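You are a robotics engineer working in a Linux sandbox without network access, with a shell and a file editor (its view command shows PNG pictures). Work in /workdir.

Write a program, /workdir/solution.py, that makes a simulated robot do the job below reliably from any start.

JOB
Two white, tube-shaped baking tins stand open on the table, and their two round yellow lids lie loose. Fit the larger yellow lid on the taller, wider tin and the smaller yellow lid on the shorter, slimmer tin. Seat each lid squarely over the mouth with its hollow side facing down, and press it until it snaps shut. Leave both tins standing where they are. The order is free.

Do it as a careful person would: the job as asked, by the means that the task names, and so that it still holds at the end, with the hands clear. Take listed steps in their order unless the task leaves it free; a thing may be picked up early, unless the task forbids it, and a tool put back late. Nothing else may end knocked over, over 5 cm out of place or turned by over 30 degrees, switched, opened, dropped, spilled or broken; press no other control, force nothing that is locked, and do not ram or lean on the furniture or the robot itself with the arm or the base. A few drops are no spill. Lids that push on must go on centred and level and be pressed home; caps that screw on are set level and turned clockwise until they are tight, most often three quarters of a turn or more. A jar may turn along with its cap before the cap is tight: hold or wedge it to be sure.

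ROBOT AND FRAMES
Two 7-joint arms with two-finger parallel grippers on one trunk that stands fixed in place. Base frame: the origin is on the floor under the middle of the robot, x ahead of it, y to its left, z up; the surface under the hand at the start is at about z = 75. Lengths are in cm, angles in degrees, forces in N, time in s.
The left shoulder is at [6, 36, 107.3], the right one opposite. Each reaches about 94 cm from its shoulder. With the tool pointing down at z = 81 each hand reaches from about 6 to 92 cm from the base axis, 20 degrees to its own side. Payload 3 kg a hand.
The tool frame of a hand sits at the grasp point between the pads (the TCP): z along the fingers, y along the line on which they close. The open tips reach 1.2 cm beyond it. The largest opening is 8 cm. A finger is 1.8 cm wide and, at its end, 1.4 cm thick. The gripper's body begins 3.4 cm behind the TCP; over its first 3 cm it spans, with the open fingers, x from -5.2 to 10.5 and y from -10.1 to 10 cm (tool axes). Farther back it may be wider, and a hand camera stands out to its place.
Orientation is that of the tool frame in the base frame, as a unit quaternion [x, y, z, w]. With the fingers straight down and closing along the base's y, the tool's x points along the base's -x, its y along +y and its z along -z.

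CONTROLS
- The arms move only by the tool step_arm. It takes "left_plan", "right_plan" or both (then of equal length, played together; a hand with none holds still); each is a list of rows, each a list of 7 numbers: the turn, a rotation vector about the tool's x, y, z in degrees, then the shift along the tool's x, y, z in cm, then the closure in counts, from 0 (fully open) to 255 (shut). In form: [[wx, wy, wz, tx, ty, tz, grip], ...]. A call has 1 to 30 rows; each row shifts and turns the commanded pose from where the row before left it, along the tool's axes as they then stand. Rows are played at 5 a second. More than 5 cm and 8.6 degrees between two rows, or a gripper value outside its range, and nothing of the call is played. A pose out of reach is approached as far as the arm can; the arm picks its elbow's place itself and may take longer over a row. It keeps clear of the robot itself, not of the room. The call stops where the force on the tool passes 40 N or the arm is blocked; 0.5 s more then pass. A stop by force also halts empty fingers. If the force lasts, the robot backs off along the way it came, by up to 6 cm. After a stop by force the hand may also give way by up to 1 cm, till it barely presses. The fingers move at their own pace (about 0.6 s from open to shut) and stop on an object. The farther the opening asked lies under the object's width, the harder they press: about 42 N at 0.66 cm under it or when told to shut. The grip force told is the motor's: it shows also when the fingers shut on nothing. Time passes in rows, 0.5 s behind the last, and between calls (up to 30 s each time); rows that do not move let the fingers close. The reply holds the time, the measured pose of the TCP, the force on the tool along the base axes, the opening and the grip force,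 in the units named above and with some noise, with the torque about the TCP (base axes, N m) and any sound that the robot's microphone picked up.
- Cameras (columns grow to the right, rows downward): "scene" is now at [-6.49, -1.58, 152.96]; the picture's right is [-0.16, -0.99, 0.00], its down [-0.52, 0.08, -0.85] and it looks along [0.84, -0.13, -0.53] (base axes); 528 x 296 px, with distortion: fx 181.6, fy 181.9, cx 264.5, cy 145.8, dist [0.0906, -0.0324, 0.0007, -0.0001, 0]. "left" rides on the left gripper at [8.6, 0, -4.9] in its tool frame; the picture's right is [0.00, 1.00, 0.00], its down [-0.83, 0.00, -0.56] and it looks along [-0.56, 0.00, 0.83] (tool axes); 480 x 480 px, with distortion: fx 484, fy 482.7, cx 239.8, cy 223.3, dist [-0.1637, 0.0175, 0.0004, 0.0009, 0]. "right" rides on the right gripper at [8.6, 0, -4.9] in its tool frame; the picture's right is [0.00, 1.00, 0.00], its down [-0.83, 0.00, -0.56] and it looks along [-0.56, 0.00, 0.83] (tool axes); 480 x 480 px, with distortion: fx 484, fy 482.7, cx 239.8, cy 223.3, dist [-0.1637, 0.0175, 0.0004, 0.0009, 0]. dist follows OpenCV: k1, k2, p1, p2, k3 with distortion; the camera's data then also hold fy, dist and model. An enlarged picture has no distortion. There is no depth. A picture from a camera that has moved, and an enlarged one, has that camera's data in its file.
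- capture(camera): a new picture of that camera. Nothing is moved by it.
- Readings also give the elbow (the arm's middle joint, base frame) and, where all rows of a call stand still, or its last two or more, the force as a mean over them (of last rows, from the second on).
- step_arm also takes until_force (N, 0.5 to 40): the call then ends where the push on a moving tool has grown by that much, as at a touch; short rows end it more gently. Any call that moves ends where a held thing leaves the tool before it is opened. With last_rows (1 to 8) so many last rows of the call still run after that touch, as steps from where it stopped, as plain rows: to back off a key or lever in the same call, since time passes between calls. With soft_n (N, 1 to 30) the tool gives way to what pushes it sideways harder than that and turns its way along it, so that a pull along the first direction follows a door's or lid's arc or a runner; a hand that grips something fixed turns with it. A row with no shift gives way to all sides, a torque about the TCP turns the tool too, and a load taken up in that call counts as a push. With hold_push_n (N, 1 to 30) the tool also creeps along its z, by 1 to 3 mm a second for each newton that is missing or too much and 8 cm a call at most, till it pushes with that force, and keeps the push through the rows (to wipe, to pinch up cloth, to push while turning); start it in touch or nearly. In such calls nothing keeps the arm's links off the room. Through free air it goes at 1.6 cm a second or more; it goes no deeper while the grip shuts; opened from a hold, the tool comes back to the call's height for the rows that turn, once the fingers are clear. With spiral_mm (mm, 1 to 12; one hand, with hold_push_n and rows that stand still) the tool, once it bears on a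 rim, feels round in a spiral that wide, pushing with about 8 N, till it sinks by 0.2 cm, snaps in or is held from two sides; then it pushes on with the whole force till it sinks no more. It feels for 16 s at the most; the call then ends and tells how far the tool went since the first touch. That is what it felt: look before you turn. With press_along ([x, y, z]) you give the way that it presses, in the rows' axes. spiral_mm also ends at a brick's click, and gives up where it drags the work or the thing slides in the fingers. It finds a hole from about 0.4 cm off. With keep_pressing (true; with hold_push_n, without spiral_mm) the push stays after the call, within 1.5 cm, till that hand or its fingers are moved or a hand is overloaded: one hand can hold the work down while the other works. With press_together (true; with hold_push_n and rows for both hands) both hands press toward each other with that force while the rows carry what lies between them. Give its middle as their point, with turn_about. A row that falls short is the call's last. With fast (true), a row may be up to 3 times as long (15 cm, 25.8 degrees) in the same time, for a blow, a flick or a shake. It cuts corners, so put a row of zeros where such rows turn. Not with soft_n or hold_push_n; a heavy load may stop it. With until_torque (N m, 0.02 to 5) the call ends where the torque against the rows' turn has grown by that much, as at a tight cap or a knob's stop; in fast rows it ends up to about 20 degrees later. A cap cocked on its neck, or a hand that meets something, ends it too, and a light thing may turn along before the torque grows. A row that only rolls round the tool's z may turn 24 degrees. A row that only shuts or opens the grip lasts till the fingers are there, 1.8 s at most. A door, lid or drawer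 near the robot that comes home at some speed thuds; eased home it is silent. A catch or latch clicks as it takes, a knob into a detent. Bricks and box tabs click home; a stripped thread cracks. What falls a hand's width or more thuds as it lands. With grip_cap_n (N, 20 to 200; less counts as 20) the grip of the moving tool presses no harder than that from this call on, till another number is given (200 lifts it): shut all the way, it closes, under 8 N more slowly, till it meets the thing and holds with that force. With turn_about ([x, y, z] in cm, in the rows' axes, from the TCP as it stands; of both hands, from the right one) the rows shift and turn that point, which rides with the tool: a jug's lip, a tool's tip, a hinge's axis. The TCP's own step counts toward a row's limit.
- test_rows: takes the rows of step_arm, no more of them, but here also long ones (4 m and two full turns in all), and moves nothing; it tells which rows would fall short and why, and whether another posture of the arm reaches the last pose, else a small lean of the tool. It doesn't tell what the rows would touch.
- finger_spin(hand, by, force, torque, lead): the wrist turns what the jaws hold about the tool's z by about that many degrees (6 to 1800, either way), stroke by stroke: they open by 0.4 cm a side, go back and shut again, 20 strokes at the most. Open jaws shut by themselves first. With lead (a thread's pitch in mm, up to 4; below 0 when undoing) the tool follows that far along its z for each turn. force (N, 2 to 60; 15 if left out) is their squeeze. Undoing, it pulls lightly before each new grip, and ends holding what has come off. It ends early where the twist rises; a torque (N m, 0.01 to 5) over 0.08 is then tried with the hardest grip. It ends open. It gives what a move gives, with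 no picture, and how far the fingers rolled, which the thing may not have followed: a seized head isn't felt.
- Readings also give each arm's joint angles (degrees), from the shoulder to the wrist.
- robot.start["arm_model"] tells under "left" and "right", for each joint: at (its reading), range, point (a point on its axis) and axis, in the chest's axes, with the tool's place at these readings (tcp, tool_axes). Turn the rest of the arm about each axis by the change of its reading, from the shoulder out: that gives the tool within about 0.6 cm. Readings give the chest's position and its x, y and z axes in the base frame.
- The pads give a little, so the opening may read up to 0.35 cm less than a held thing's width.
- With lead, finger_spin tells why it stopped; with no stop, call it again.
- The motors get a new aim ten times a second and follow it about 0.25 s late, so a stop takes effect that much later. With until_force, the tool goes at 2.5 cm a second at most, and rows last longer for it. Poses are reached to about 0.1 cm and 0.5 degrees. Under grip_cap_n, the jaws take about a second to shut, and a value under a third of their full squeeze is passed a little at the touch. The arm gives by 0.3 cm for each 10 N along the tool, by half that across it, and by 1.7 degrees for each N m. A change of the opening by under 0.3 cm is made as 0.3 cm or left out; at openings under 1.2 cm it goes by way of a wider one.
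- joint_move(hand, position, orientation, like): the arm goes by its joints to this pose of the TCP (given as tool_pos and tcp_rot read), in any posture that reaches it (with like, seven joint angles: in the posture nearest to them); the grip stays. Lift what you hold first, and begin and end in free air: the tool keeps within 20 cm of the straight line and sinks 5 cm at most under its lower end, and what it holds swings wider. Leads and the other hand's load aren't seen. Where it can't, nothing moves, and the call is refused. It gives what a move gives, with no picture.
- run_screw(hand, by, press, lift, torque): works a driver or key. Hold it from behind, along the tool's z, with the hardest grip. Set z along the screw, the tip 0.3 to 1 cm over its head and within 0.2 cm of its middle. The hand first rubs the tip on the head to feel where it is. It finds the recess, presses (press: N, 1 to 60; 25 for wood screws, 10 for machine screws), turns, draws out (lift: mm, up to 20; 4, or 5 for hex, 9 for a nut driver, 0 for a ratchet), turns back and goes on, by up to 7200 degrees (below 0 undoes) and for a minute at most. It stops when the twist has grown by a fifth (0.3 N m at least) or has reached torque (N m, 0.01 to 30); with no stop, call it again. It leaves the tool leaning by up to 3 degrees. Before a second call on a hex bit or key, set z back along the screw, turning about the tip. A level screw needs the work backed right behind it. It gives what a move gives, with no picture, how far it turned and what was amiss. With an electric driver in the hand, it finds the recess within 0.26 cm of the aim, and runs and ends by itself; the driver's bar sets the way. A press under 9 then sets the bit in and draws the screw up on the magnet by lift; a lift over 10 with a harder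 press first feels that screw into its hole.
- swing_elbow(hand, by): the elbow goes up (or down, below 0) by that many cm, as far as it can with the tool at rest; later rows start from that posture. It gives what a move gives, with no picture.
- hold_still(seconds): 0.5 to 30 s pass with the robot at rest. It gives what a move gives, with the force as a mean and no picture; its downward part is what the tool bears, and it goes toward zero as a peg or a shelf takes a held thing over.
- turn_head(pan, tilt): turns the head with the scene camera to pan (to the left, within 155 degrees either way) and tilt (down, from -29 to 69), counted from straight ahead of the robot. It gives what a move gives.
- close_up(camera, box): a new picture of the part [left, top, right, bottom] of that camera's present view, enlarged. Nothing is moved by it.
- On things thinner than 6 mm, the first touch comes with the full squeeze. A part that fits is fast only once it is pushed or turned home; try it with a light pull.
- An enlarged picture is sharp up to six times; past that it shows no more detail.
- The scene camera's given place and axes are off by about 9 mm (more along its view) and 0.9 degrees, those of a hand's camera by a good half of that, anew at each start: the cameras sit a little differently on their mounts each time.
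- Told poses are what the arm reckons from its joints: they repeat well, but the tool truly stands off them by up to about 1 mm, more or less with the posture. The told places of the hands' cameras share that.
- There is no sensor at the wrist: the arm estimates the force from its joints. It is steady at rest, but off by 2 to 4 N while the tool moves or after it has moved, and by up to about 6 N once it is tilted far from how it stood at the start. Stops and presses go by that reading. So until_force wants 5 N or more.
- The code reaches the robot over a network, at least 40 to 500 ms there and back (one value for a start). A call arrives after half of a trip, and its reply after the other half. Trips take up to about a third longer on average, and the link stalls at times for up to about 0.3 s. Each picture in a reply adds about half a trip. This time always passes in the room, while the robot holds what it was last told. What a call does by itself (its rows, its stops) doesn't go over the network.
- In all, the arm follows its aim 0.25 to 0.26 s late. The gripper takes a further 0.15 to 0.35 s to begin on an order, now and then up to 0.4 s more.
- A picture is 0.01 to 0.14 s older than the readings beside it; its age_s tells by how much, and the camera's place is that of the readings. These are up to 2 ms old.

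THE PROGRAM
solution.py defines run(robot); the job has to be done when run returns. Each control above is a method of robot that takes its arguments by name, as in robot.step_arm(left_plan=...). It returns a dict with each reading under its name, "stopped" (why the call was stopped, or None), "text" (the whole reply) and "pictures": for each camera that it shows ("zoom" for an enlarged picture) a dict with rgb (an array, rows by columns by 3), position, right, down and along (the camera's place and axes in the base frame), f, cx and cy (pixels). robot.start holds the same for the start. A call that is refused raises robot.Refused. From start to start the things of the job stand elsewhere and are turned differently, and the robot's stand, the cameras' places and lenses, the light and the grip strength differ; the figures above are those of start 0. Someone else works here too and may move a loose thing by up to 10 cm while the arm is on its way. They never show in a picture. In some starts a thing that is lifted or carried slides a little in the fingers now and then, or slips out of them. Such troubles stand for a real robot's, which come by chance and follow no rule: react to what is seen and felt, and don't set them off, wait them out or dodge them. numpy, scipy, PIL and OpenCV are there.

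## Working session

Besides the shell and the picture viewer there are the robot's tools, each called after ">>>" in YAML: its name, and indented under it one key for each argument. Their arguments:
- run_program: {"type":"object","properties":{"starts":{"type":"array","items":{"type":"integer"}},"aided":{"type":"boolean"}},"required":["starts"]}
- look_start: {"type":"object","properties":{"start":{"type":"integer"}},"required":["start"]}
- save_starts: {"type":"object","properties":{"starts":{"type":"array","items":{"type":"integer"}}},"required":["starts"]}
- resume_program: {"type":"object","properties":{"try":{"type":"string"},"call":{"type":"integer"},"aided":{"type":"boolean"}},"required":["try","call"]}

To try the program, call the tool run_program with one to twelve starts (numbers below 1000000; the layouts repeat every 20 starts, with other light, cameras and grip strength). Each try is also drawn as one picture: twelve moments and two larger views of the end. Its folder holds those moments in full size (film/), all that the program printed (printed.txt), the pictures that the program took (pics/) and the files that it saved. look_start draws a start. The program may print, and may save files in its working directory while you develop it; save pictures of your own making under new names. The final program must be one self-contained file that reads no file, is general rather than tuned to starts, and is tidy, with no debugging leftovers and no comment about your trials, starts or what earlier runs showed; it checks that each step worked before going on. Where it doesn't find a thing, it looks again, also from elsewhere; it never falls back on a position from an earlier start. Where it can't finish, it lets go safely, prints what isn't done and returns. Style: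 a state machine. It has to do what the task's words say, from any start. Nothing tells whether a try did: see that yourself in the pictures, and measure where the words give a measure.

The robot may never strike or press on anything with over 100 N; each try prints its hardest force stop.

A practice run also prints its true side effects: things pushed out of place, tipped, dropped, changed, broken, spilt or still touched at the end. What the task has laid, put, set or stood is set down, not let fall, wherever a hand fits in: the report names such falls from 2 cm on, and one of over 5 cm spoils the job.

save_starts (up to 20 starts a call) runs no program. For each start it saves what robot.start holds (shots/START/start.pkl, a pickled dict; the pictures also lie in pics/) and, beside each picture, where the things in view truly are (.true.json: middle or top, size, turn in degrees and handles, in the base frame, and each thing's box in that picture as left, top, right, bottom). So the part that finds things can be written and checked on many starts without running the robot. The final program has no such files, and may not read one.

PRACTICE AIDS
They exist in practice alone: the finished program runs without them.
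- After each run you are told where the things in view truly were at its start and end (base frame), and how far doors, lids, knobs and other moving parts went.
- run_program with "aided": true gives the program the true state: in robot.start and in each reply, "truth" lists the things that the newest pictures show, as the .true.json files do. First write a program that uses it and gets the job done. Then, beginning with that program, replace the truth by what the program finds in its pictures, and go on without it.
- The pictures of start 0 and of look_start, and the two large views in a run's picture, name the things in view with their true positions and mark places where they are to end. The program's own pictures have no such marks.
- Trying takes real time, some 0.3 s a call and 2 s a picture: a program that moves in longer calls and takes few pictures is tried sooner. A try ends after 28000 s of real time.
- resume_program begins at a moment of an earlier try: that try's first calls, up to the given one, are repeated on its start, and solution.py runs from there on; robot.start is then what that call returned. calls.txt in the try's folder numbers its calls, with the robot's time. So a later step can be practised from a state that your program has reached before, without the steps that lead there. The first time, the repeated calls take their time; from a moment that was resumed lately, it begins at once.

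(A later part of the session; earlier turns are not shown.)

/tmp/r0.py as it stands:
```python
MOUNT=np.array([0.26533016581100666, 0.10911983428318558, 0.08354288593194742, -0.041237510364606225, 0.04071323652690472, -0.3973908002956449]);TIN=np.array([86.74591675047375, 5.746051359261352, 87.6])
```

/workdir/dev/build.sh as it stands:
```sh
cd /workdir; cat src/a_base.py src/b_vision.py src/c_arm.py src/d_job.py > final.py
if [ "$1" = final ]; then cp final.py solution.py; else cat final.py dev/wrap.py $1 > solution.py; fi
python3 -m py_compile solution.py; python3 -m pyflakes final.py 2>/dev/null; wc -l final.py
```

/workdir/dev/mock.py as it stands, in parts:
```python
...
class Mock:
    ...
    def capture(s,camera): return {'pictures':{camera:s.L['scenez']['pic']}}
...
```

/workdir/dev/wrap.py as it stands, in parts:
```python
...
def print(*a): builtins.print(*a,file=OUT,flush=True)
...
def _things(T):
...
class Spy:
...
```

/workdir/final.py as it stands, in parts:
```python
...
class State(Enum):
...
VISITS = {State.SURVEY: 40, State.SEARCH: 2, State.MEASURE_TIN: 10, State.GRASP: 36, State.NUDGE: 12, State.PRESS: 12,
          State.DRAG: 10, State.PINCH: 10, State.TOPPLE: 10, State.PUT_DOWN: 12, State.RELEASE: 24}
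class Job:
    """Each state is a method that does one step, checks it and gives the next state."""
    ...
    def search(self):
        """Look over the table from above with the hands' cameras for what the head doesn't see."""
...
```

View /workdir/m609a.png

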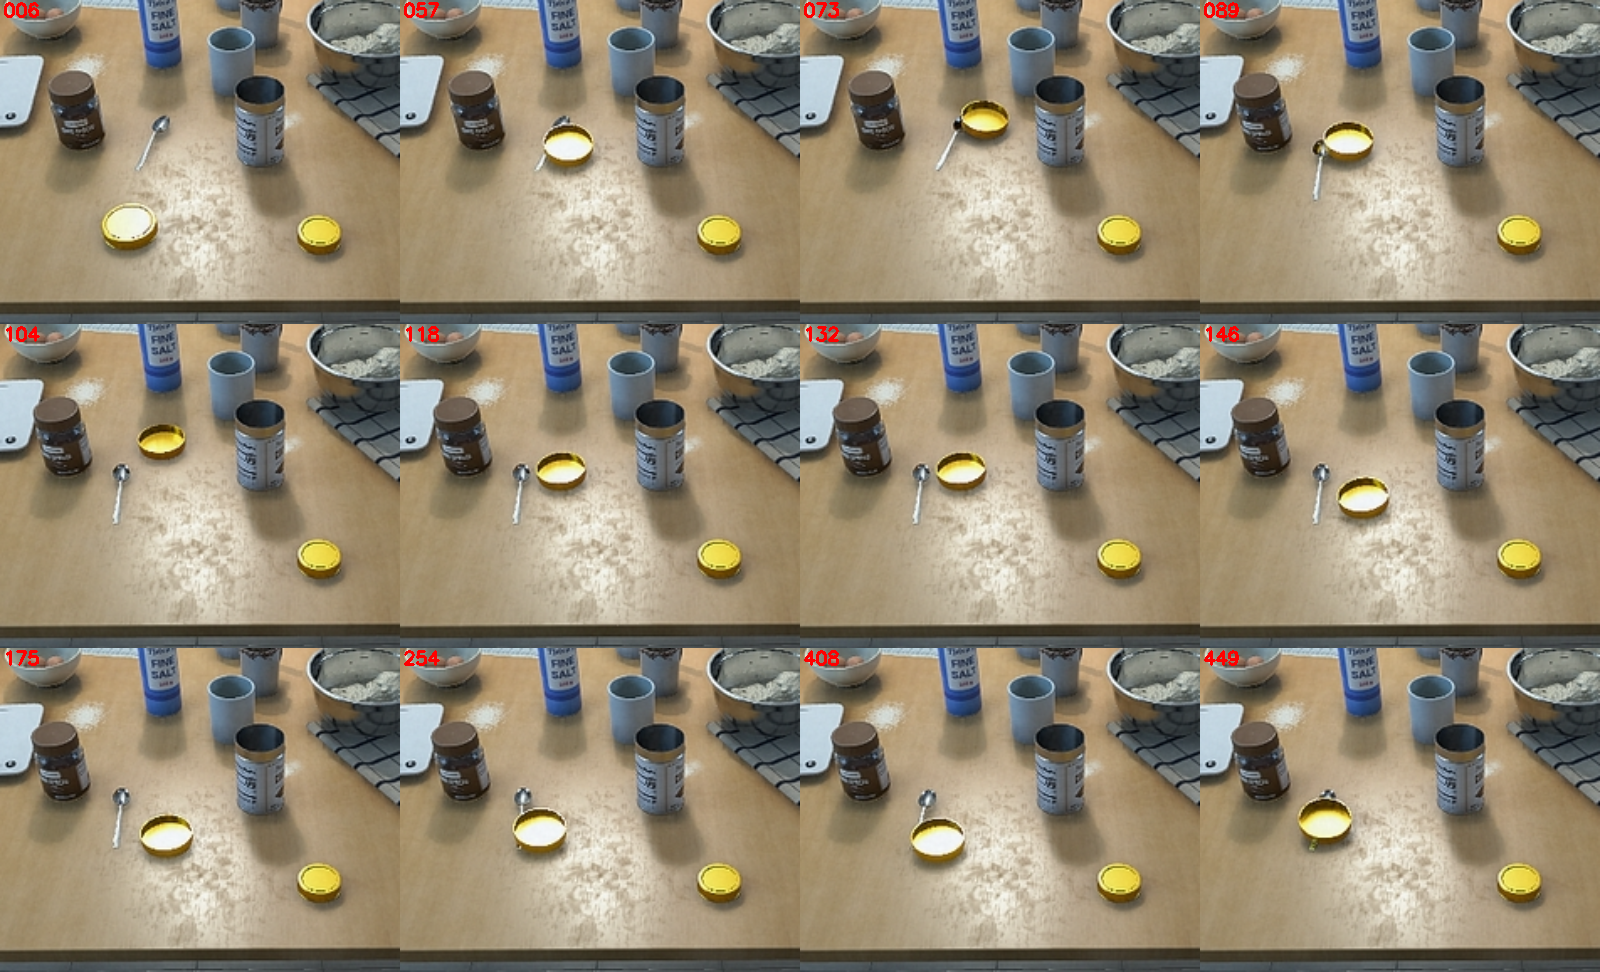

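View /workdir/m609b.png

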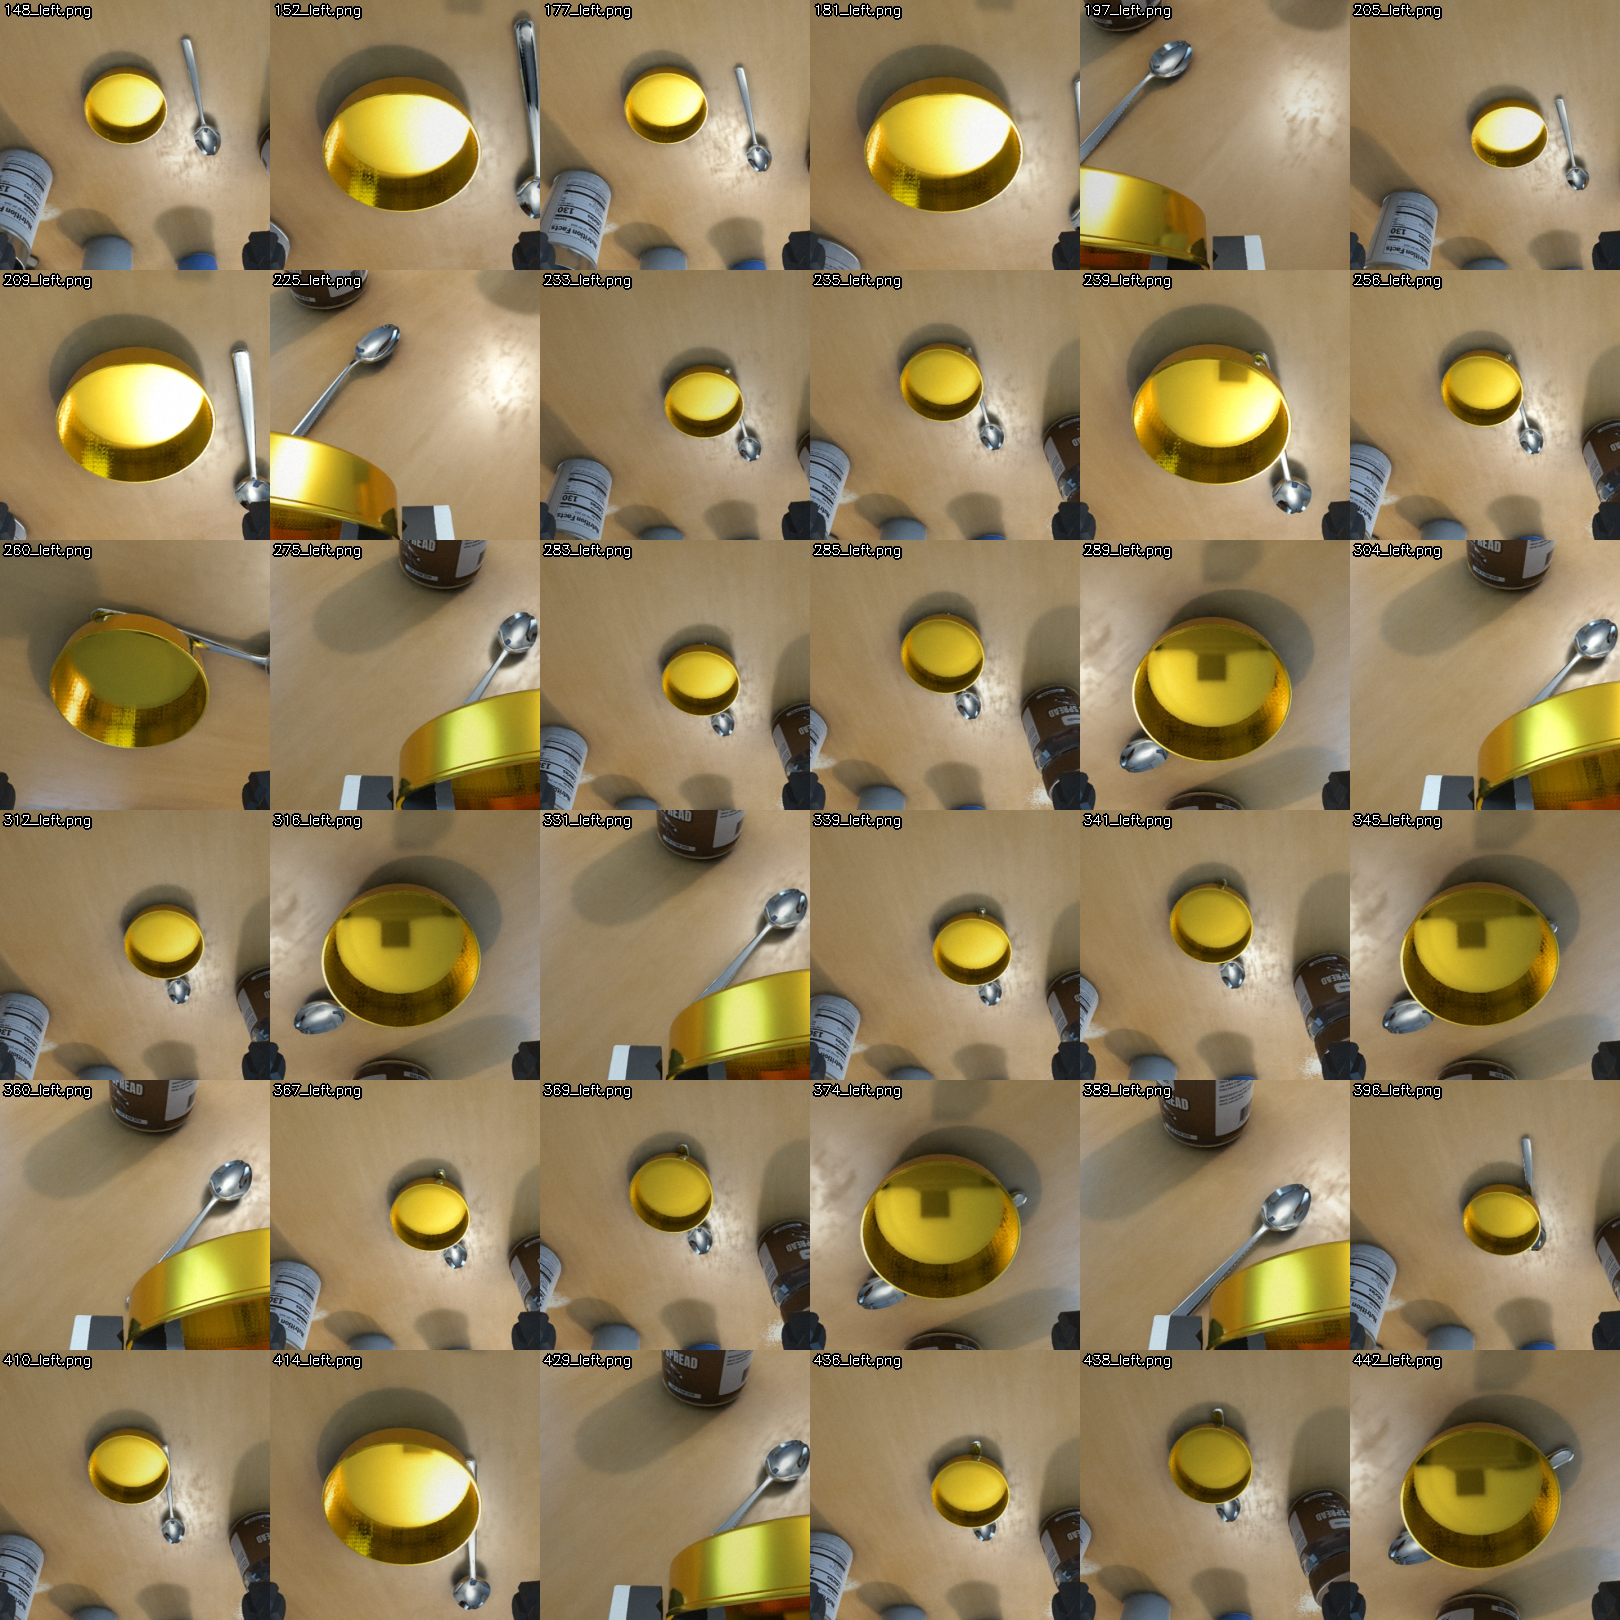

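```bash
cd /workdir && python3 - <<'E'
import glob,re,collections
seen={}
for f in sorted(glob.glob('runs/0[5-7]*_start*/out.txt')):
    run=f.split('/')[1]
    L=open(f).read().split('\n')
    s={'T':'','t':''}
    rows=[]
    for i,l in enumerate(L):
        m=re.match(r'\d+/\d+ ([Tt])[lr] CARRY>(\w+)',l)
        if m:
            if m.group(2)=='None' and 'left the tool' in l:
                r=re.search(r'row (\d+)',L[i+1]); s[m.group(1)]+=f'x{r.group(1) if r else ""} '
            elif m.group(2)=='SEAT': s[m.group(1)]+='ok '
            elif m.group(2)=='RECOVER': s[m.group(1)]+='R '
    if L and L[0].startswith('0/'): seen[run]=s
n=collections.Counter()
for k,s in seen.items():
    for a in 'Tt':
        n[a,'ok']+=s[a].count('ok');n[a,'x']+=s[a].count('x')
    if 'x' in s['T']+s['t'] or 'R' in s['T']+s['t']: print(k,s)
print(len(seen),n)
E
grep -n "class Ground" -A48 src/b_vision.py; cat dev/mk_resume.py
```

```text
054_start204 {'T': 'x15 x6 x6 ok ', 't': 'ok '}
054_start205 {'T': 'x6 ok ', 't': 'ok '}
054_start209 {'T': 'x6 ok ', 't': 'x7 ok '}
055_start210 {'T': 'x11 ok ', 't': 'ok '}
055_start213 {'T': 'ok ', 't': 'x8 ok '}
055_start217 {'T': 'x13 x9 ok ', 't': 'ok '}
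055_start219 {'T': 'x4 x4 ok ', 't': 'x12 ok '}
056_start206 {'T': 'x7 ok ', 't': 'x10 ok '}
056_start225 {'T': 'x5 x4 x5 ok ', 't': 'x8 x8 ok '}
061_start246 {'T': 'x8 ok ', 't': ''}
061_start306 {'T': 'x13 x8 x15 ', 't': ''}
066_start246 {'T': 'x4 ok ', 't': ''}
066_start346 {'T': 'x5 x7 ok ', 't': ''}
066_start386 {'T': 'x5 x4 x5 ok ', 't': ''}
066_start406 {'T': 'x4 ok ', 't': ''}
066_start426 {'T': 'x5 ok ', 't': ''}
068_start301 {'T': 'x8 ok ', 't': 'x4 ok '}
068_start302 {'T': 'x6 ok ', 't': 'ok '}
069_start310 {'T': 'x4 ok ', 't': 'ok '}
069_start311 {'T': 'x12 x12 x5 ok ', 't': 'ok '}
069_start313 {'T': 'x8 x6 x8 x5 ok ', 't': 'ok '}
069_start314 {'T': 'x6 ok ', 't': 'ok '}
069_start319 {'T': 'x16 ok ', 't': 'ok '}
074_start511 {'T': 'x6 x5 x5 ok ', 't': 'ok '}
076_start515 {'T': 'x7 x5 x6 ok ', 't': 'ok '}
076_start516 {'T': 'x5 ok ', 't': 'x9 ok '}
076_start533 {'T': 'ok ', 't': 'x8 ok '}
076_start534 {'T': 'ok ', 't': 'x6 ok '}
076_start537 {'T': 'ok ', 't': 'x5 ok '}
92 Counter({('T', 'ok'): 79, ('t', 'ok'): 64, ('T', 'x'): 45, ('t', 'x'): 11})
290:class Ground:
291-    """Where a view shows the table bare, in cells of 1 cm. What some known posts hide counts as bare."""
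292-    FIRST, COUNT = np.array([20, -80]), np.array([91, 161])
293-
294-    def __init__(self, view, posts):
295-        hidden = np.zeros(view.rgb.shape[:2], np.float32)
296-        for post in posts:
297-            rings = np.vstack([circle(at_height(post.centre, z), post.radius + 1, 16) for z in (TABLE, post.top)])
298-            cv2.fillConvexPoly(hidden, cv2.convexHull(view.project(rings).astype(np.int32)), 1)
299-        pixels = view.project(np.dstack([*(np.indices(self.COUNT).T + self.FIRST).T, np.full(self.COUNT, TABLE)]))
300-        red, green, blue = np.moveaxis(sample(cv2.GaussianBlur(view.rgb, (0, 0), 1), pixels), -1, 0)
301-        warm = (red > green - 5) & (red - blue > 0.08 * red)
302-        wood = (warm | (red > 250)) & (red > 0.6 * np.median(red[warm] if warm.any() else red))
303-        bare = (wood | (sample(hidden, pixels) > 0.5)) & view.shows(pixels)
304-        bare = cv2.morphologyEx(bare.astype(np.uint8), cv2.MORPH_CLOSE, np.ones((3, 3)))
305-        self.distances = cv2.distanceTransform(bare, cv2.DIST_L2, 5)
306-        self.things = (bare == 0) & np.logical_or.accumulate(self.distances > 2, axis=0)
307-
308-    def cells(self, points):
309-        return tuple(np.clip(np.rint(points[..., :2] - self.FIRST).astype(int), 0, self.COUNT - 1).T)
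310-
311-    def room(self, place):
312-        """The distance to the nearest thing or edge of the table."""
313-        return self.distances[self.cells(place)]
314-
315-    def clutter(self, points):
316-        """The share of points that are low over some thing."""
317-        return np.mean(self.things[self.cells(points)] & (points[:, 2] < TABLE + 12))
318-
319-
# writes /tmp/r.py: starts at INSPECT with the mount and tin of an earlier run
import pickle,sys
sys.path.insert(0,'.')
from final import *
run_,x,y=sys.argv[1],float(sys.argv[2]),float(sys.argv[3])
L=pickle.load(open(f'runs/{run_}/log.pkl','rb'))
c=np.array([x,y,87.6]);ms=[];mount=np.zeros(6)
for i in (2,4,6,8):
    m=fit_mouth(View(L[i]['pic'],mount),LARGE,c,2.0,(0.96,1,1.04));ms.append(m)
    mount,c,mis=calibrate(ms,LARGE)
open('/tmp/r0.py','w').write(f'MOUNT=np.array({mount.tolist()});TIN=np.array({c.tolist()})\n')
print(mount,c,mis)
```

```bash
cd /workdir && cat src/a_base.py | sed -n 1,140p; sed -n 140,185p runs/077_start609/calls.txt | tr '\n' ';'
```

```text
"""Fit the two yellow lids on their tins and press them home.

The job is a state machine (class Job). Lengths are in cm, angles in degrees, places in the base frame.
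A lid's pose is [x, y, z, lean about x, lean about y] of its middle.
"""
from collections import Counter, namedtuple
from dataclasses import dataclass
from enum import Enum, auto
from functools import partial
from itertools import islice, product

import cv2
import numpy as np
from scipy.ndimage import gaussian_filter1d
from scipy.spatial.transform import Rotation

UP = np.array([0.0, 0.0, 1.0])
TABLE = 75.0
LID_HEIGHT = 1.8


@dataclass(frozen=True)
class Kind:
    """The measures of one tin and its lid."""
    name: str
    height: float       # of the tin
    radius: float       # of the tin's neck, outside
    mouth: float        # of the tin's neck, inside
    skirt: float        # radius of the lid as a camera sees it
    lid: float          # radius of the lid as a finger meets it

    @property
    def rim(self):
        return TABLE + self.height


LARGE = Kind("large", 12.6, 3.9, 3.763, 4.01, 4.3)
SMALL = Kind("small", 10.0, 3.0, 2.911, 3.157, 3.4)


# ---------------------------------------------------------------- geometry

def heading(yaw):
    return np.array([np.cos(np.radians(yaw)), np.sin(np.radians(yaw)), 0.0])


def yaw_of(vector):
    return np.degrees(np.arctan2(vector[1], vector[0]))


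def at_height(point, z):
    return np.array([point[0], point[1], z])


def apart(a, b):
    """The distance between two places, seen from above."""
    return np.hypot(a[0] - b[0], a[1] - b[1])


def circle(centre, radius, count):
    angles = np.arange(count) * 2 * np.pi / count
    return centre + radius * np.column_stack([np.cos(angles), np.sin(angles), np.zeros(count)])


def posed(points, pose):
    return Rotation.from_rotvec([pose[3], pose[4], 0], degrees=True).apply(points) + pose[:3]


def axis_of(pose):
    return posed(UP, pose) - pose[:3]


def lean_of(pose):
    return np.hypot(pose[3], pose[4])


def pose_from(centre, axis):
    hinge = np.cross(UP, axis)
    sine = np.linalg.norm(hinge)
    return np.r_[centre, hinge[:2] / max(sine, 1e-9) * np.degrees(np.arctan2(sine, axis[2]))]


def solve(residual, prior, spread, tolerance, start=None):
    """Least squares about a prior guess; residuals far beyond the tolerance count for little."""
    prior, spread = np.asarray(prior, float), np.asarray(spread, float)
    unit = np.eye(len(prior))
    u = np.zeros(len(prior)) if start is None else (start - prior) / spread
    for _ in range(12):
        r = residual(prior + u * spread)
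        slope = np.column_stack([(residual(prior + (u + 1e-3 * e) * spread) - r) / 1e-3 for e in unit])
        weighted = slope.T / (1 + (r / tolerance) ** 2) / (2 * tolerance) ** 2
        step = np.linalg.solve(weighted @ slope + unit, weighted @ r + u)
        u -= step
        if np.abs(step * spread).max() < 2e-3:
            break
    return prior + u * spread, residual(prior + u * spread)


140 310.8 s step_arm;141 315.1 s step_arm;142 316.4 s turn_head;143 316.6 s capture;144 317.1 s close_up;145 320.6 s step_arm;146 320.8 s capture;147 322.0 s test_rows;148 323.3 s step_arm;149 329.0 s step_arm;150 329.3 s capture;151 331.9 s step_arm;152 334.9 s step_arm;153 336.0 s step_arm;154 336.3 s test_rows;155 338.7 s step_arm;156 345.9 s step_arm;157 348.1 s step_arm;158 349.6 s step_arm;159 350.8 s step_arm;160 352.9 s step_arm;161 353.5 s test_rows;162 359.9 s step_arm;163 366.0 s step_arm;164 366.2 s capture;165 367.4 s step_arm;166 371.8 s step_arm;167 373.8 s step_arm;168 374.9 s step_arm;169 376.9 s step_arm;170 382.8 s step_arm;171 383.1 s capture;172 383.6 s test_rows;173 385.2 s step_arm;174 391.0 s step_arm;175 391.3 s capture;176 394.0 s step_arm;177 396.9 s step_arm;178 398.1 s step_arm;179 398.4 s test_rows;180 401.5 s step_arm;181 408.9 s step_arm;182 410.9 s step_arm;183 412.5 s step_arm;184 413.6 s step_arm;185 416.0 s step_arm;
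```

```bash
cd /workdir && cat > dev/s1.py <<'E'

_old=Spy.__getattr__
def _ga(s,name):
    f=_old(s,name)
    def call(**k):
        r=f(**k)
        if name=='step_arm' and s.state in('STAND_UP',):
            side='left' if 'left_plan' in k else 'right'
            c=s.r.capture(camera=side);t=_things(c.get('truth')).get('L')
            cv2.imwrite(f'su{s.n:03d}.png',c['pictures'][side]['rgb'][:,:,::-1])
            print('   ',s.n,r[side+'_tool_pos'],r[side+'_force'],r[side+'_width'],r['stopped'] and r['stopped'][:30],t and {a:b for a,b in t.items() if a not in('name','box','size')})
        return r
    return call
Spy.__getattr__=_ga
VISITS[State.PINCH]=3
_ch=Job.choose
def _choose(self):
    if self.kind is not None: return State.DONE
    return _ch(self)
Job.choose=_choose
E
bash dev/build.sh dev/s1.py
```

```text
1388 final.py
```

>>> resume_program:
  try: "077_start609"
  call: 141
  aided: true

```text
start 609: the program ran to its end; ended at 665 s after 194 calls; force stops 0; side effects: teaspoon was pushed out of place; cocoa/cap was dropped, not set down; picture: runs/078_start609/film.png
truly, at the start (base frame, cm): cocoa tin middle [82.9, 1.6, 81.3], turned -25.0 degrees; empty baking powder tin middle [56.5, -30.5, 80.0], turned -104.0 degrees; lid middle [65.0, 21.0, 75.9], turned -90.0 degrees; lid middle [87.0, 32.0, 85.3], turned -80.0 degrees; choc spread jar middle [87.0, 32.0, 80.5], turned -80.0 degrees; teaspoon middle [85.0, 20.0, 75.7], turned -15.0 degrees; lid middle [63.0, -7.0, 75.9], turned -90.0 degrees
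truly, at the end (base frame, cm): cocoa tin middle [82.9, 1.6, 81.3], turned -25.0 degrees; empty baking powder tin middle [56.5, -30.5, 80.0], turned -104.0 degrees; lid middle [60.8, 23.1, 75.9], turned 91.0 degrees; teaspoon middle [78.2, 25.0, 75.7], turned -3.0 degrees; choc spread jar middle [86.2, 34.5, 80.5], turned -106.0 degrees; lid middle [86.2, 34.5, 85.3], turned -106.0 degrees; lid middle [63.0, -7.0, 75.9], turned -90.0 degrees; kitchen scale tare button middle [90.8, 44.9, 76.9], slid to -0.0 (shut 0.0, open 0.2)
truly, parts that move: kitchen scale tare button slides from 0 (shut) to 2 (open) mm: -0 at the start, -0 to -0 on the way, -0 at the end
```

```bash
cd /workdir && cut -c1-260 runs/078_start609/out.txt
```

```text
0/2 Tr SURVEY>PLAN tin [83.5   1.25] e[ 0.6  -0.35] lid [74.6  16.19 74.88] 0
3/9 Tl MEASURE_TIN>PLAN tin [82.92  1.58] e[ 0.02 -0.02]
14/10 Tl MEASURE_LID>GRASP lid [73.27 16.19 76.03] 0 e[-0.03 -0.11  0.13] 180
16/11 Tl GRASP>PINCH lid [73.33 16.22 75.92] 1 e[ 0.03 -0.08  0.02] 180
23/11 Tl PINCH>STAND_UP held [ 0.25 -4.16  1.07] [21.4  0.2] w0.38 g38.5 y-16 t22
    30 [74.36, 20.3, 96.21] [-2.1, -2.1, -0.3] 0.3 None {'centre': [73.4, 16.3, 95.3], 'yaw': -97.0, 'tilt': 176, 'foot_top_z': [94.0, 96.6]}
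    32 [69.61, 17.77, 96.24] [0.0, 0.0, -1.6] 0.3 None {'centre': [73.5, 16.4, 96.0], 'yaw': -3.0, 'tilt': 94, 'foot_top_z': [91.0, 100.9]}
    33 [69.59, 17.91, 82.61] [-1.5, 1.6, 0.2] 0.3 None {'centre': [73.5, 16.5, 82.3], 'yaw': -2.0, 'tilt': 94, 'foot_top_z': [77.4, 87.3]}
    35 [69.87, 18.04, 82.69] [-0.9, 0.6, -0.3] 0.3 None {'centre': [73.8, 16.7, 82.4], 'yaw': -2.0, 'tilt': 95, 'foot_top_z': [77.5, 87.3]}
    36 [69.93, 18.13, 79.54] [-0.9, 0.0, 1.2] 0.3 stopped in row 18 (left hand): {'centre': [73.8, 16.8, 79.3], 'yaw': -2.0, 'tilt': 95, 'foot_top_z': [74.4, 84.2]}
    37 [69.92, 18.01, 79.55] [-1.1, 0.3, 0.6] 3.61 None {'centre': [72.1, 12.7, 76.0], 'yaw': -27.0, 'tilt': 179, 'foot_top_z': [75.0, 77.0]}
    38 [69.92, 18.01, 79.56] [-1.0, 0.4, 0.6] 3.61 None None
    39 [69.99, 21.3, 79.54] [-2.6, 1.0, -0.8] 3.61 None None
29/12 Tl STAND_UP>MEASURE_LID lid [73.58 16.28 79.3 ] 90 e[ 0.08 -0.22 -3.  ] 94 touch
39/13 Tl MEASURE_LID>PLAN lid [72.03 12.59 76.11] 0 e[-1.47 -3.91 -6.19] 94
41/14 Tl MEASURE_LID>GRASP lid [72.05 12.57 76.01] 0 e[-1.45 -3.93 -6.29] 94
43/15 Tl GRASP>PINCH lid [72.08 12.59 75.95] 1 e[-1.42 -3.91 -6.35] 94
50/15 Tl PINCH>STAND_UP held [ 0.11 -4.17  1.13] [21.3  0.1] w0.34 g38.2 y-19 t22
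    57 [73.25, 16.67, 96.12] [-2.3, -1.7, -0.4] 0.3 None {'centre': [72.2, 12.7, 94.9], 'yaw': -29.0, 'tilt': 171, 'foot_top_z': [93.2, 96.7]}
    59 [73.53, 8.49, 96.16] [-3.3, -3.8, 0.0] 0.27 None {'centre': [72.2, 12.4, 95.7], 'yaw': 178.0, 'tilt': 103, 'foot_top_z': [90.7, 100.7]}
    60 [73.54, 8.44, 82.62] [0.3, -5.2, 2.0] 0.27 None {'centre': [72.2, 12.4, 82.3], 'yaw': 178.0, 'tilt': 104, 'foot_top_z': [77.2, 87.3]}
    62 [73.45, 8.45, 82.29] [-2.0, -3.3, 1.2] 0.27 None {'centre': [72.1, 12.4, 82.0], 'yaw': 164.0, 'tilt': 98, 'foot_top_z': [76.9, 87.0]}
    63 [73.44, 8.4, 79.54] [-1.9, -4.0, 3.3] 0.27 stopped in row 18 (left hand): {'centre': [72.1, 12.3, 79.3], 'yaw': 163.0, 'tilt': 98, 'foot_top_z': [74.2, 84.3]}
    64 [73.42, 8.43, 79.45] [-1.5, -3.5, 0.7] 3.57 None {'centre': [75.8, 14.3, 75.9], 'yaw': -165.0, 'tilt': 180, 'foot_top_z': [75.0, 76.8]}
    65 [73.42, 8.43, 79.45] [-1.5, -3.5, 0.7] 3.57 None {'centre': [75.8, 14.3, 75.9], 'yaw': -165.0, 'tilt': 180, 'foot_top_z': [75.0, 76.8]}
    66 [70.66, 6.4, 79.5] [-3.0, -3.0, 0.9] 3.57 None {'centre': [75.8, 14.3, 75.9], 'yaw': -165.0, 'tilt': 180, 'foot_top_z': [75.0, 76.8]}
56/16 Tl STAND_UP>MEASURE_LID lid [72.39 12.67 79.3 ] 90 e[ 0.19  0.27 -3.  ] 104 touch
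66/17 Tl MEASURE_LID>GRASP lid [75.84 14.19 75.97] 0 e[ 0.04 -0.11  0.07] 180
68/18 Tl GRASP>PINCH lid [75.87 14.23 75.95] 1 e[ 0.07 -0.07  0.05] 180
75/18 Tl PINCH>STAND_UP held [ 0.13 -4.19  1.09] [21.4  0.4] w0.34 g37.7 y-17 t22
    82 [76.85, 18.45, 95.92] [-2.1, -1.7, 1.5] 0.34 None {'centre': [75.8, 14.5, 95.0], 'yaw': -166.0, 'tilt': 179, 'foot_top_z': [93.9, 96.0]}
    84 [68.97, 15.98, 95.96] [-0.5, 2.3, 0.3] 0.34 None {'centre': [72.8, 14.4, 95.7], 'yaw': -9.0, 'tilt': 91, 'foot_top_z': [89.8, 101.6]}
    85 [68.94, 15.9, 82.49] [-0.6, 1.8, 0.6] 0.34 None {'centre': [72.8, 14.4, 82.2], 'yaw': -9.0, 'tilt': 91, 'foot_top_z': [76.3, 88.2]}
    87 [69.01, 15.93, 82.59] [-1.0, 0.6, 0.4] 0.34 None {'centre': [72.9, 14.4, 82.3], 'yaw': -10.0, 'tilt': 92, 'foot_top_z': [76.4, 88.2]}
    88 [69.01, 15.94, 79.49] [-0.6, 1.8, 1.3] 0.34 stopped in row 18 (left hand): {'centre': [72.8, 14.4, 79.2], 'yaw': -10.0, 'tilt': 92, 'foot_top_z': [73.3, 85.2]}
    89 [69.01, 15.94, 79.49] [-0.8, 1.9, 1.1] 3.65 None {'centre': [73.0, 14.5, 79.2], 'yaw': -7.0, 'tilt': 91, 'foot_top_z': [73.3, 85.2]}
    90 [69.01, 15.95, 79.48] [-0.8, 1.9, 1.0] 3.65 None {'centre': [73.0, 14.5, 79.2], 'yaw': -7.0, 'tilt': 91, 'foot_top_z': [73.3, 85.2]}
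    91 [69.46, 19.33, 79.47] [-1.5, 0.6, 0.4] 3.65 None {'centre': [73.0, 14.5, 79.2], 'yaw': -6.0, 'tilt': 90, 'foot_top_z': [73.3, 85.1]}
81/19 Tl STAND_UP>MEASURE_LID lid [72.84 14.19 79.3 ] 90 e[ 0.04 -0.21 -3.  ] 91 touch
91/20 Tl MEASURE_LID>TOPPLE lid [73.19 14.5  78.9 ] 91 e[ 0.19 -0.   -0.3 ] 90
93/20 Tl TOPPLE>SURVEY
97/22 Tr SURVEY>PLAN tin [82.92  1.58] e[ 0.02 -0.02] lid [73.1  19.77 75.99] 0
101/23 Tl MEASURE_LID>GRASP lid [73.47 19.65 76.05] 0 e[-0.03  0.05  0.15] 0
103/28 Tl GRASP>CARRY lid [74.54 18.78 75.93] 0 e[-0.06 -0.02  0.03] 0 held [-1.46 -0.11  1.8 ] [-0.4 -0. ] w7.83 g18.1 y-21 t0 touch
123/28 Tl CARRY>None tin [82.92  1.58] e[ 0.02 -0.02] held [-1.46 -0.11  1.8 ] [-0.4 -0. ] w7.49 g0.1 y-22 t3 e[ -4.71  -3.8  -15.71] 0 (left hand): the held thing left the tool; the comman
CARRY: stopped in row 9 (left hand): the held thing left the tool; the commanded pose is now the measured one
124/28 Tl RECOVER>SURVEY
127/30 Tr SURVEY>PLAN tin [82.92  1.58] e[ 0.02 -0.02] lid [73.89 17.99 75.66] 0
131/31 Tl MEASURE_LID>GRASP lid [73.92 17.86 76.  ] 0 e[-0.08 -0.04  0.1 ] 0
133/36 Tl GRASP>CARRY lid [75.29 17.1  75.93] 0 e[-0.01 -0.    0.03] 0 held [-1.55 -0.08  1.78] [-0.1  0. ] w7.83 g18.4 y-22 t0 touch
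153/36 Tl CARRY>None tin [82.92  1.58] e[ 0.02 -0.02] held [-1.55 -0.08  1.78] [-0.1  0. ] w7.49 g0.1 y-23 t2 e[ -3.24  -2.47 -15.93] 0 thud (left hand): the held thing left the tool; the comman
CARRY: stopped in row 8 (left hand): the held thing left the tool; the commanded pose is now the measured one
154/36 Tl RECOVER>SURVEY
157/38 Tr SURVEY>PLAN tin [82.92  1.58] e[ 0.02 -0.02] lid [60.91 23.37 75.23] 0
161/39 Tl MEASURE_LID>GRASP lid [60.78 22.93 76.03] 0 e[-0.02 -0.17  0.13] 180
163/40 Tl GRASP>PINCH lid [60.81 23.02 75.97] 1 e[ 0.01 -0.08  0.07] 180
Giving up on the large lid.
170/40 Tl GIVE_UP>CHOOSE
The large lid is NOT fitted.
The small lid is NOT fitted.
time 665.0
```

```bash
cd /workdir && grep -l "STAND_UP" runs/*/out.txt; sed -n 140,330p src/a_base.py | head -120; grep -n "def lid_points" -A125 src/b_vision.py
```

```text
runs/032_start102/out.txt
runs/036_start101/out.txt
runs/037_start101/out.txt
runs/038_start101/out.txt
runs/039_start101/out.txt
runs/045_start113/out.txt
runs/045_start117/out.txt
runs/049_start117/out.txt
runs/056_start206/out.txt
runs/071_start511/out.txt
runs/072_start511/out.txt
runs/073_start511/out.txt
runs/074_start511/out.txt
runs/075_start511/out.txt
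runs/076_start516/out.txt
runs/078_start609/out.txt
183:def lid_points(kind):
184-    """Points on a lid's bead and rounded shoulder, about its middle."""
185-    shoulder = [(kind.skirt - 0.2 + 0.2 * np.cos(a), LID_HEIGHT - 0.2 + 0.2 * np.sin(a)) for a in (0, 0.5, 1.0, 1.5)]
186-    return np.vstack([circle((z - LID_HEIGHT / 2) * UP, r, 96) for r, z in [(kind.skirt + 0.075, 0.07)] + shoulder])
187-
188-
189-def outline(view, points, pose, count=90):
190-    """Evenly spaced points of a lid that form its outline in a view, in the lid's own frame."""
191-    ideal = view.ideal(posed(points, pose))
192-    hull = cv2.convexHull(ideal.astype(np.float32), returnPoints=False)[:, 0]
193-    hull = np.r_[hull, hull[0]]
194-    way = np.r_[0, np.cumsum(np.linalg.norm(np.diff(ideal[hull], axis=0), axis=1))]
195-    marks = np.linspace(0, way[-1], count, endpoint=False)
196-    return np.column_stack([np.interp(marks, way, coordinate) for coordinate in points[hull].T])
197-
198-
199-Lid = namedtuple("Lid", "kind pose support")
200-
201-
202-def fit_lid(view, yellow, kind, prior, spread, start=None, reaches=(0.4, 0.2, 0.1)):
203-    """A lid's pose from the edges of its outline; the support is the share of the outline that they bear out."""
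204-    points = lid_points(kind)
205-    pose = prior if start is None else start
206-    for reach in reaches:
207-        model = outline(view, points, pose)
208-        contour, scale = view.project(posed(model, pose)), view.scale(pose[:3])
209-        edges, normals, steepness = trace_edges(yellow, contour, reach * scale, outermost=True)
210-        seen = view.shows(contour)
211-        use = seen & (steepness > 0.03)
212-        if use.sum() < 12:
213-            return Lid(kind, pose, 0.0)
214-        model, edges, normals = model[use], edges[use], normals[use]
215-        pose, errors = solve(lambda p: ((view.project(posed(model, p)) - edges) * normals).sum(1) / scale,
216-                             prior, spread, max(reach / 3, 0.4 / scale), pose)
217-    return Lid(kind, pose, (np.abs(errors) < max(0.07, 1.0 / scale)).sum() / max(seen.sum(), 30))
218-
219-
220-def yellow_patches(view, yellow):
221-    """The border pixels of each patch that is as yellow as a lid, the largest first."""
222-    mask = cv2.morphologyEx((yellow > 0.55).astype(np.uint8), cv2.MORPH_CLOSE, np.ones((3, 3)))
223-    borders = [c[:, 0] for c in cv2.findContours(mask, cv2.RETR_EXTERNAL, cv2.CHAIN_APPROX_NONE)[0]]
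224-    borders.sort(key=lambda border: -cv2.contourArea(cv2.convexHull(border)))
225-    return [border for border in borders[:6] if cv2.contourArea(cv2.convexHull(border)) > 80]
226-
227-
228-def fit_patch(view, yellow, kind, border, prior, spread):
229-    """A lid's pose from how far a yellow patch extends each way, refined on the edges."""
230-    ways = circle(0, 1, 24)[:, :2]
231-    extents = view.rays(border)[:, :2] @ ways.T
232-    whole = view.shows(border[extents.argmax(0)], 2)
233-    points, depth, pose = lid_points(kind), view.depth(prior[:3]), prior
234-    for tolerance in (0.4, 0.12):
235-        pose, _ = solve(lambda p: ((view.ideal(posed(points, p)) @ ways.T).max(0) - extents.max(0))[whole] * depth,
236-                        prior, spread, tolerance, pose)
237-    return fit_lid(view, yellow, kind, prior, spread, pose)
238-
239-
240-def resting_poses(view, pixel, kind, tins):
241-    """How a lid at a pixel may rest: on the table or on a tin that it covers, level or leaning, or on its edge.
242-
243-    Each pose comes with the spread of its lean and with how much it is doubted.
244-    """
245-    def seen_at(z):
246-        return on_plane(view.position, view.axes, view.rays([pixel]), z)[0]
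247-
248-    lying = np.r_[seen_at(TABLE + LID_HEIGHT / 2), 0, 0]
249-    poses = [(lying, 0.5, 0.0), (lying, 12.0, 0.12)]
250-    for other, tin in tins.items():
251-        covering = np.r_[seen_at(other.rim), 0, 0]
252-        if other.radius <= kind.radius and apart(covering, tin) < 13:
253-            doubt = 0.02 * max(apart(covering, tin) - 3, 0)
254-            poses += [(covering, 0.5, doubt), (covering, 12.0, doubt + 0.06)]
255-    return poses + [(np.r_[seen_at(TABLE + kind.lid), 90 * heading(yaw)[:2]], 12.0, 0.2) for yaw in range(0, 180, 45)]
256-
257-
258-def halves(border):
259-    """The two parts of a patch that has a waist, as where two lids touch; else the whole patch."""
260-    steps = np.abs(np.subtract.outer(np.arange(len(border)), np.arange(len(border))))
261-    way_round = np.minimum(steps, len(border) - steps)
262-    waist = (np.linalg.norm(border[:, None] - border, axis=2) + 3) / (way_round + 1)
263-    first, last = sorted(np.unravel_index(waist.argmin(), waist.shape))
264-    return [border[first:last], np.vstack([border[last:], border[:first]])] if waist.min() < 0.45 else [border]
265-
266-
267-def find_lids(view, tins, slack):
268-    """The lids in a view, the surest first. The slack is how far off their height may seem."""
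269-    def best_lid(border):
270-        middle, half_width = cv2.minEnclosingCircle(border.astype(np.float32))
271-        guesses = [(kind, *guess) for kind in (LARGE, SMALL) for guess in resting_poses(view, middle, kind, tins)]
272-        best = Lid(None, None, 0.3)
273-        for kind, prior, lean, doubt in sorted(guesses, key=lambda guess: guess[-1]):
274-            if 0.6 < half_width / view.scale(prior[:3]) / kind.skirt < 1.5 and best.support < 1 - doubt:
275-                lid = fit_patch(view, yellow, kind, border, prior, [3, 3, slack / 3, lean, lean])
276-                in_view = view.shows(view.project(posed(lid_points(kind), lid.pose))).mean()
277-                support = lid.support - doubt - 0.5 * (1 - in_view)
278-                if abs(lid.pose[2] - prior[2]) < slack and in_view > 0.5 and support > best.support:
279-                    best = lid._replace(support=support)
280-        return best
281-
282-    yellow, found = view.yellowness(), []
283-    for patch in yellow_patches(view, yellow):
284-        whole, parts = best_lid(patch), halves(patch)
285-        lids = [best_lid(part) for part in parts] if whole.support < 0.8 and len(parts) > 1 else [whole]
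286-        found += lids if max(lid.support for lid in lids) > whole.support else [whole]
287-    return sorted((lid for lid in found if lid.kind is not None), key=lambda lid: -lid.support)
288-
289-
290-class Ground:
291-    """Where a view shows the table bare, in cells of 1 cm. What some known posts hide counts as bare."""
292-    FIRST, COUNT = np.array([20, -80]), np.array([91, 161])
293-
294-    def __init__(self, view, posts):
295-        hidden = np.zeros(view.rgb.shape[:2], np.float32)
296-        for post in posts:
297-            rings = np.vstack([circle(at_height(post.centre, z), post.radius + 1, 16) for z in (TABLE, post.top)])
298-            cv2.fillConvexPoly(hidden, cv2.convexHull(view.project(rings).astype(np.int32)), 1)
299-        pixels = view.project(np.dstack([*(np.indices(self.COUNT).T + self.FIRST).T, np.full(self.COUNT, TABLE)]))
300-        red, green, blue = np.moveaxis(sample(cv2.GaussianBlur(view.rgb, (0, 0), 1), pixels), -1, 0)
301-        warm = (red > green - 5) & (red - blue > 0.08 * red)
302-        wood = (warm | (red > 250)) & (red > 0.6 * np.median(red[warm] if warm.any() else red))
303-        bare = (wood | (sample(hidden, pixels) > 0.5)) & view.shows(pixels)
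304-        bare = cv2.morphologyEx(bare.astype(np.uint8), cv2.MORPH_CLOSE, np.ones((3, 3)))
305-        self.distances = cv2.distanceTransform(bare, cv2.DIST_L2, 5)
306-        self.things = (bare == 0) & np.logical_or.accumulate(self.distances > 2, axis=0)
307-
308-    def cells(self, points):
```

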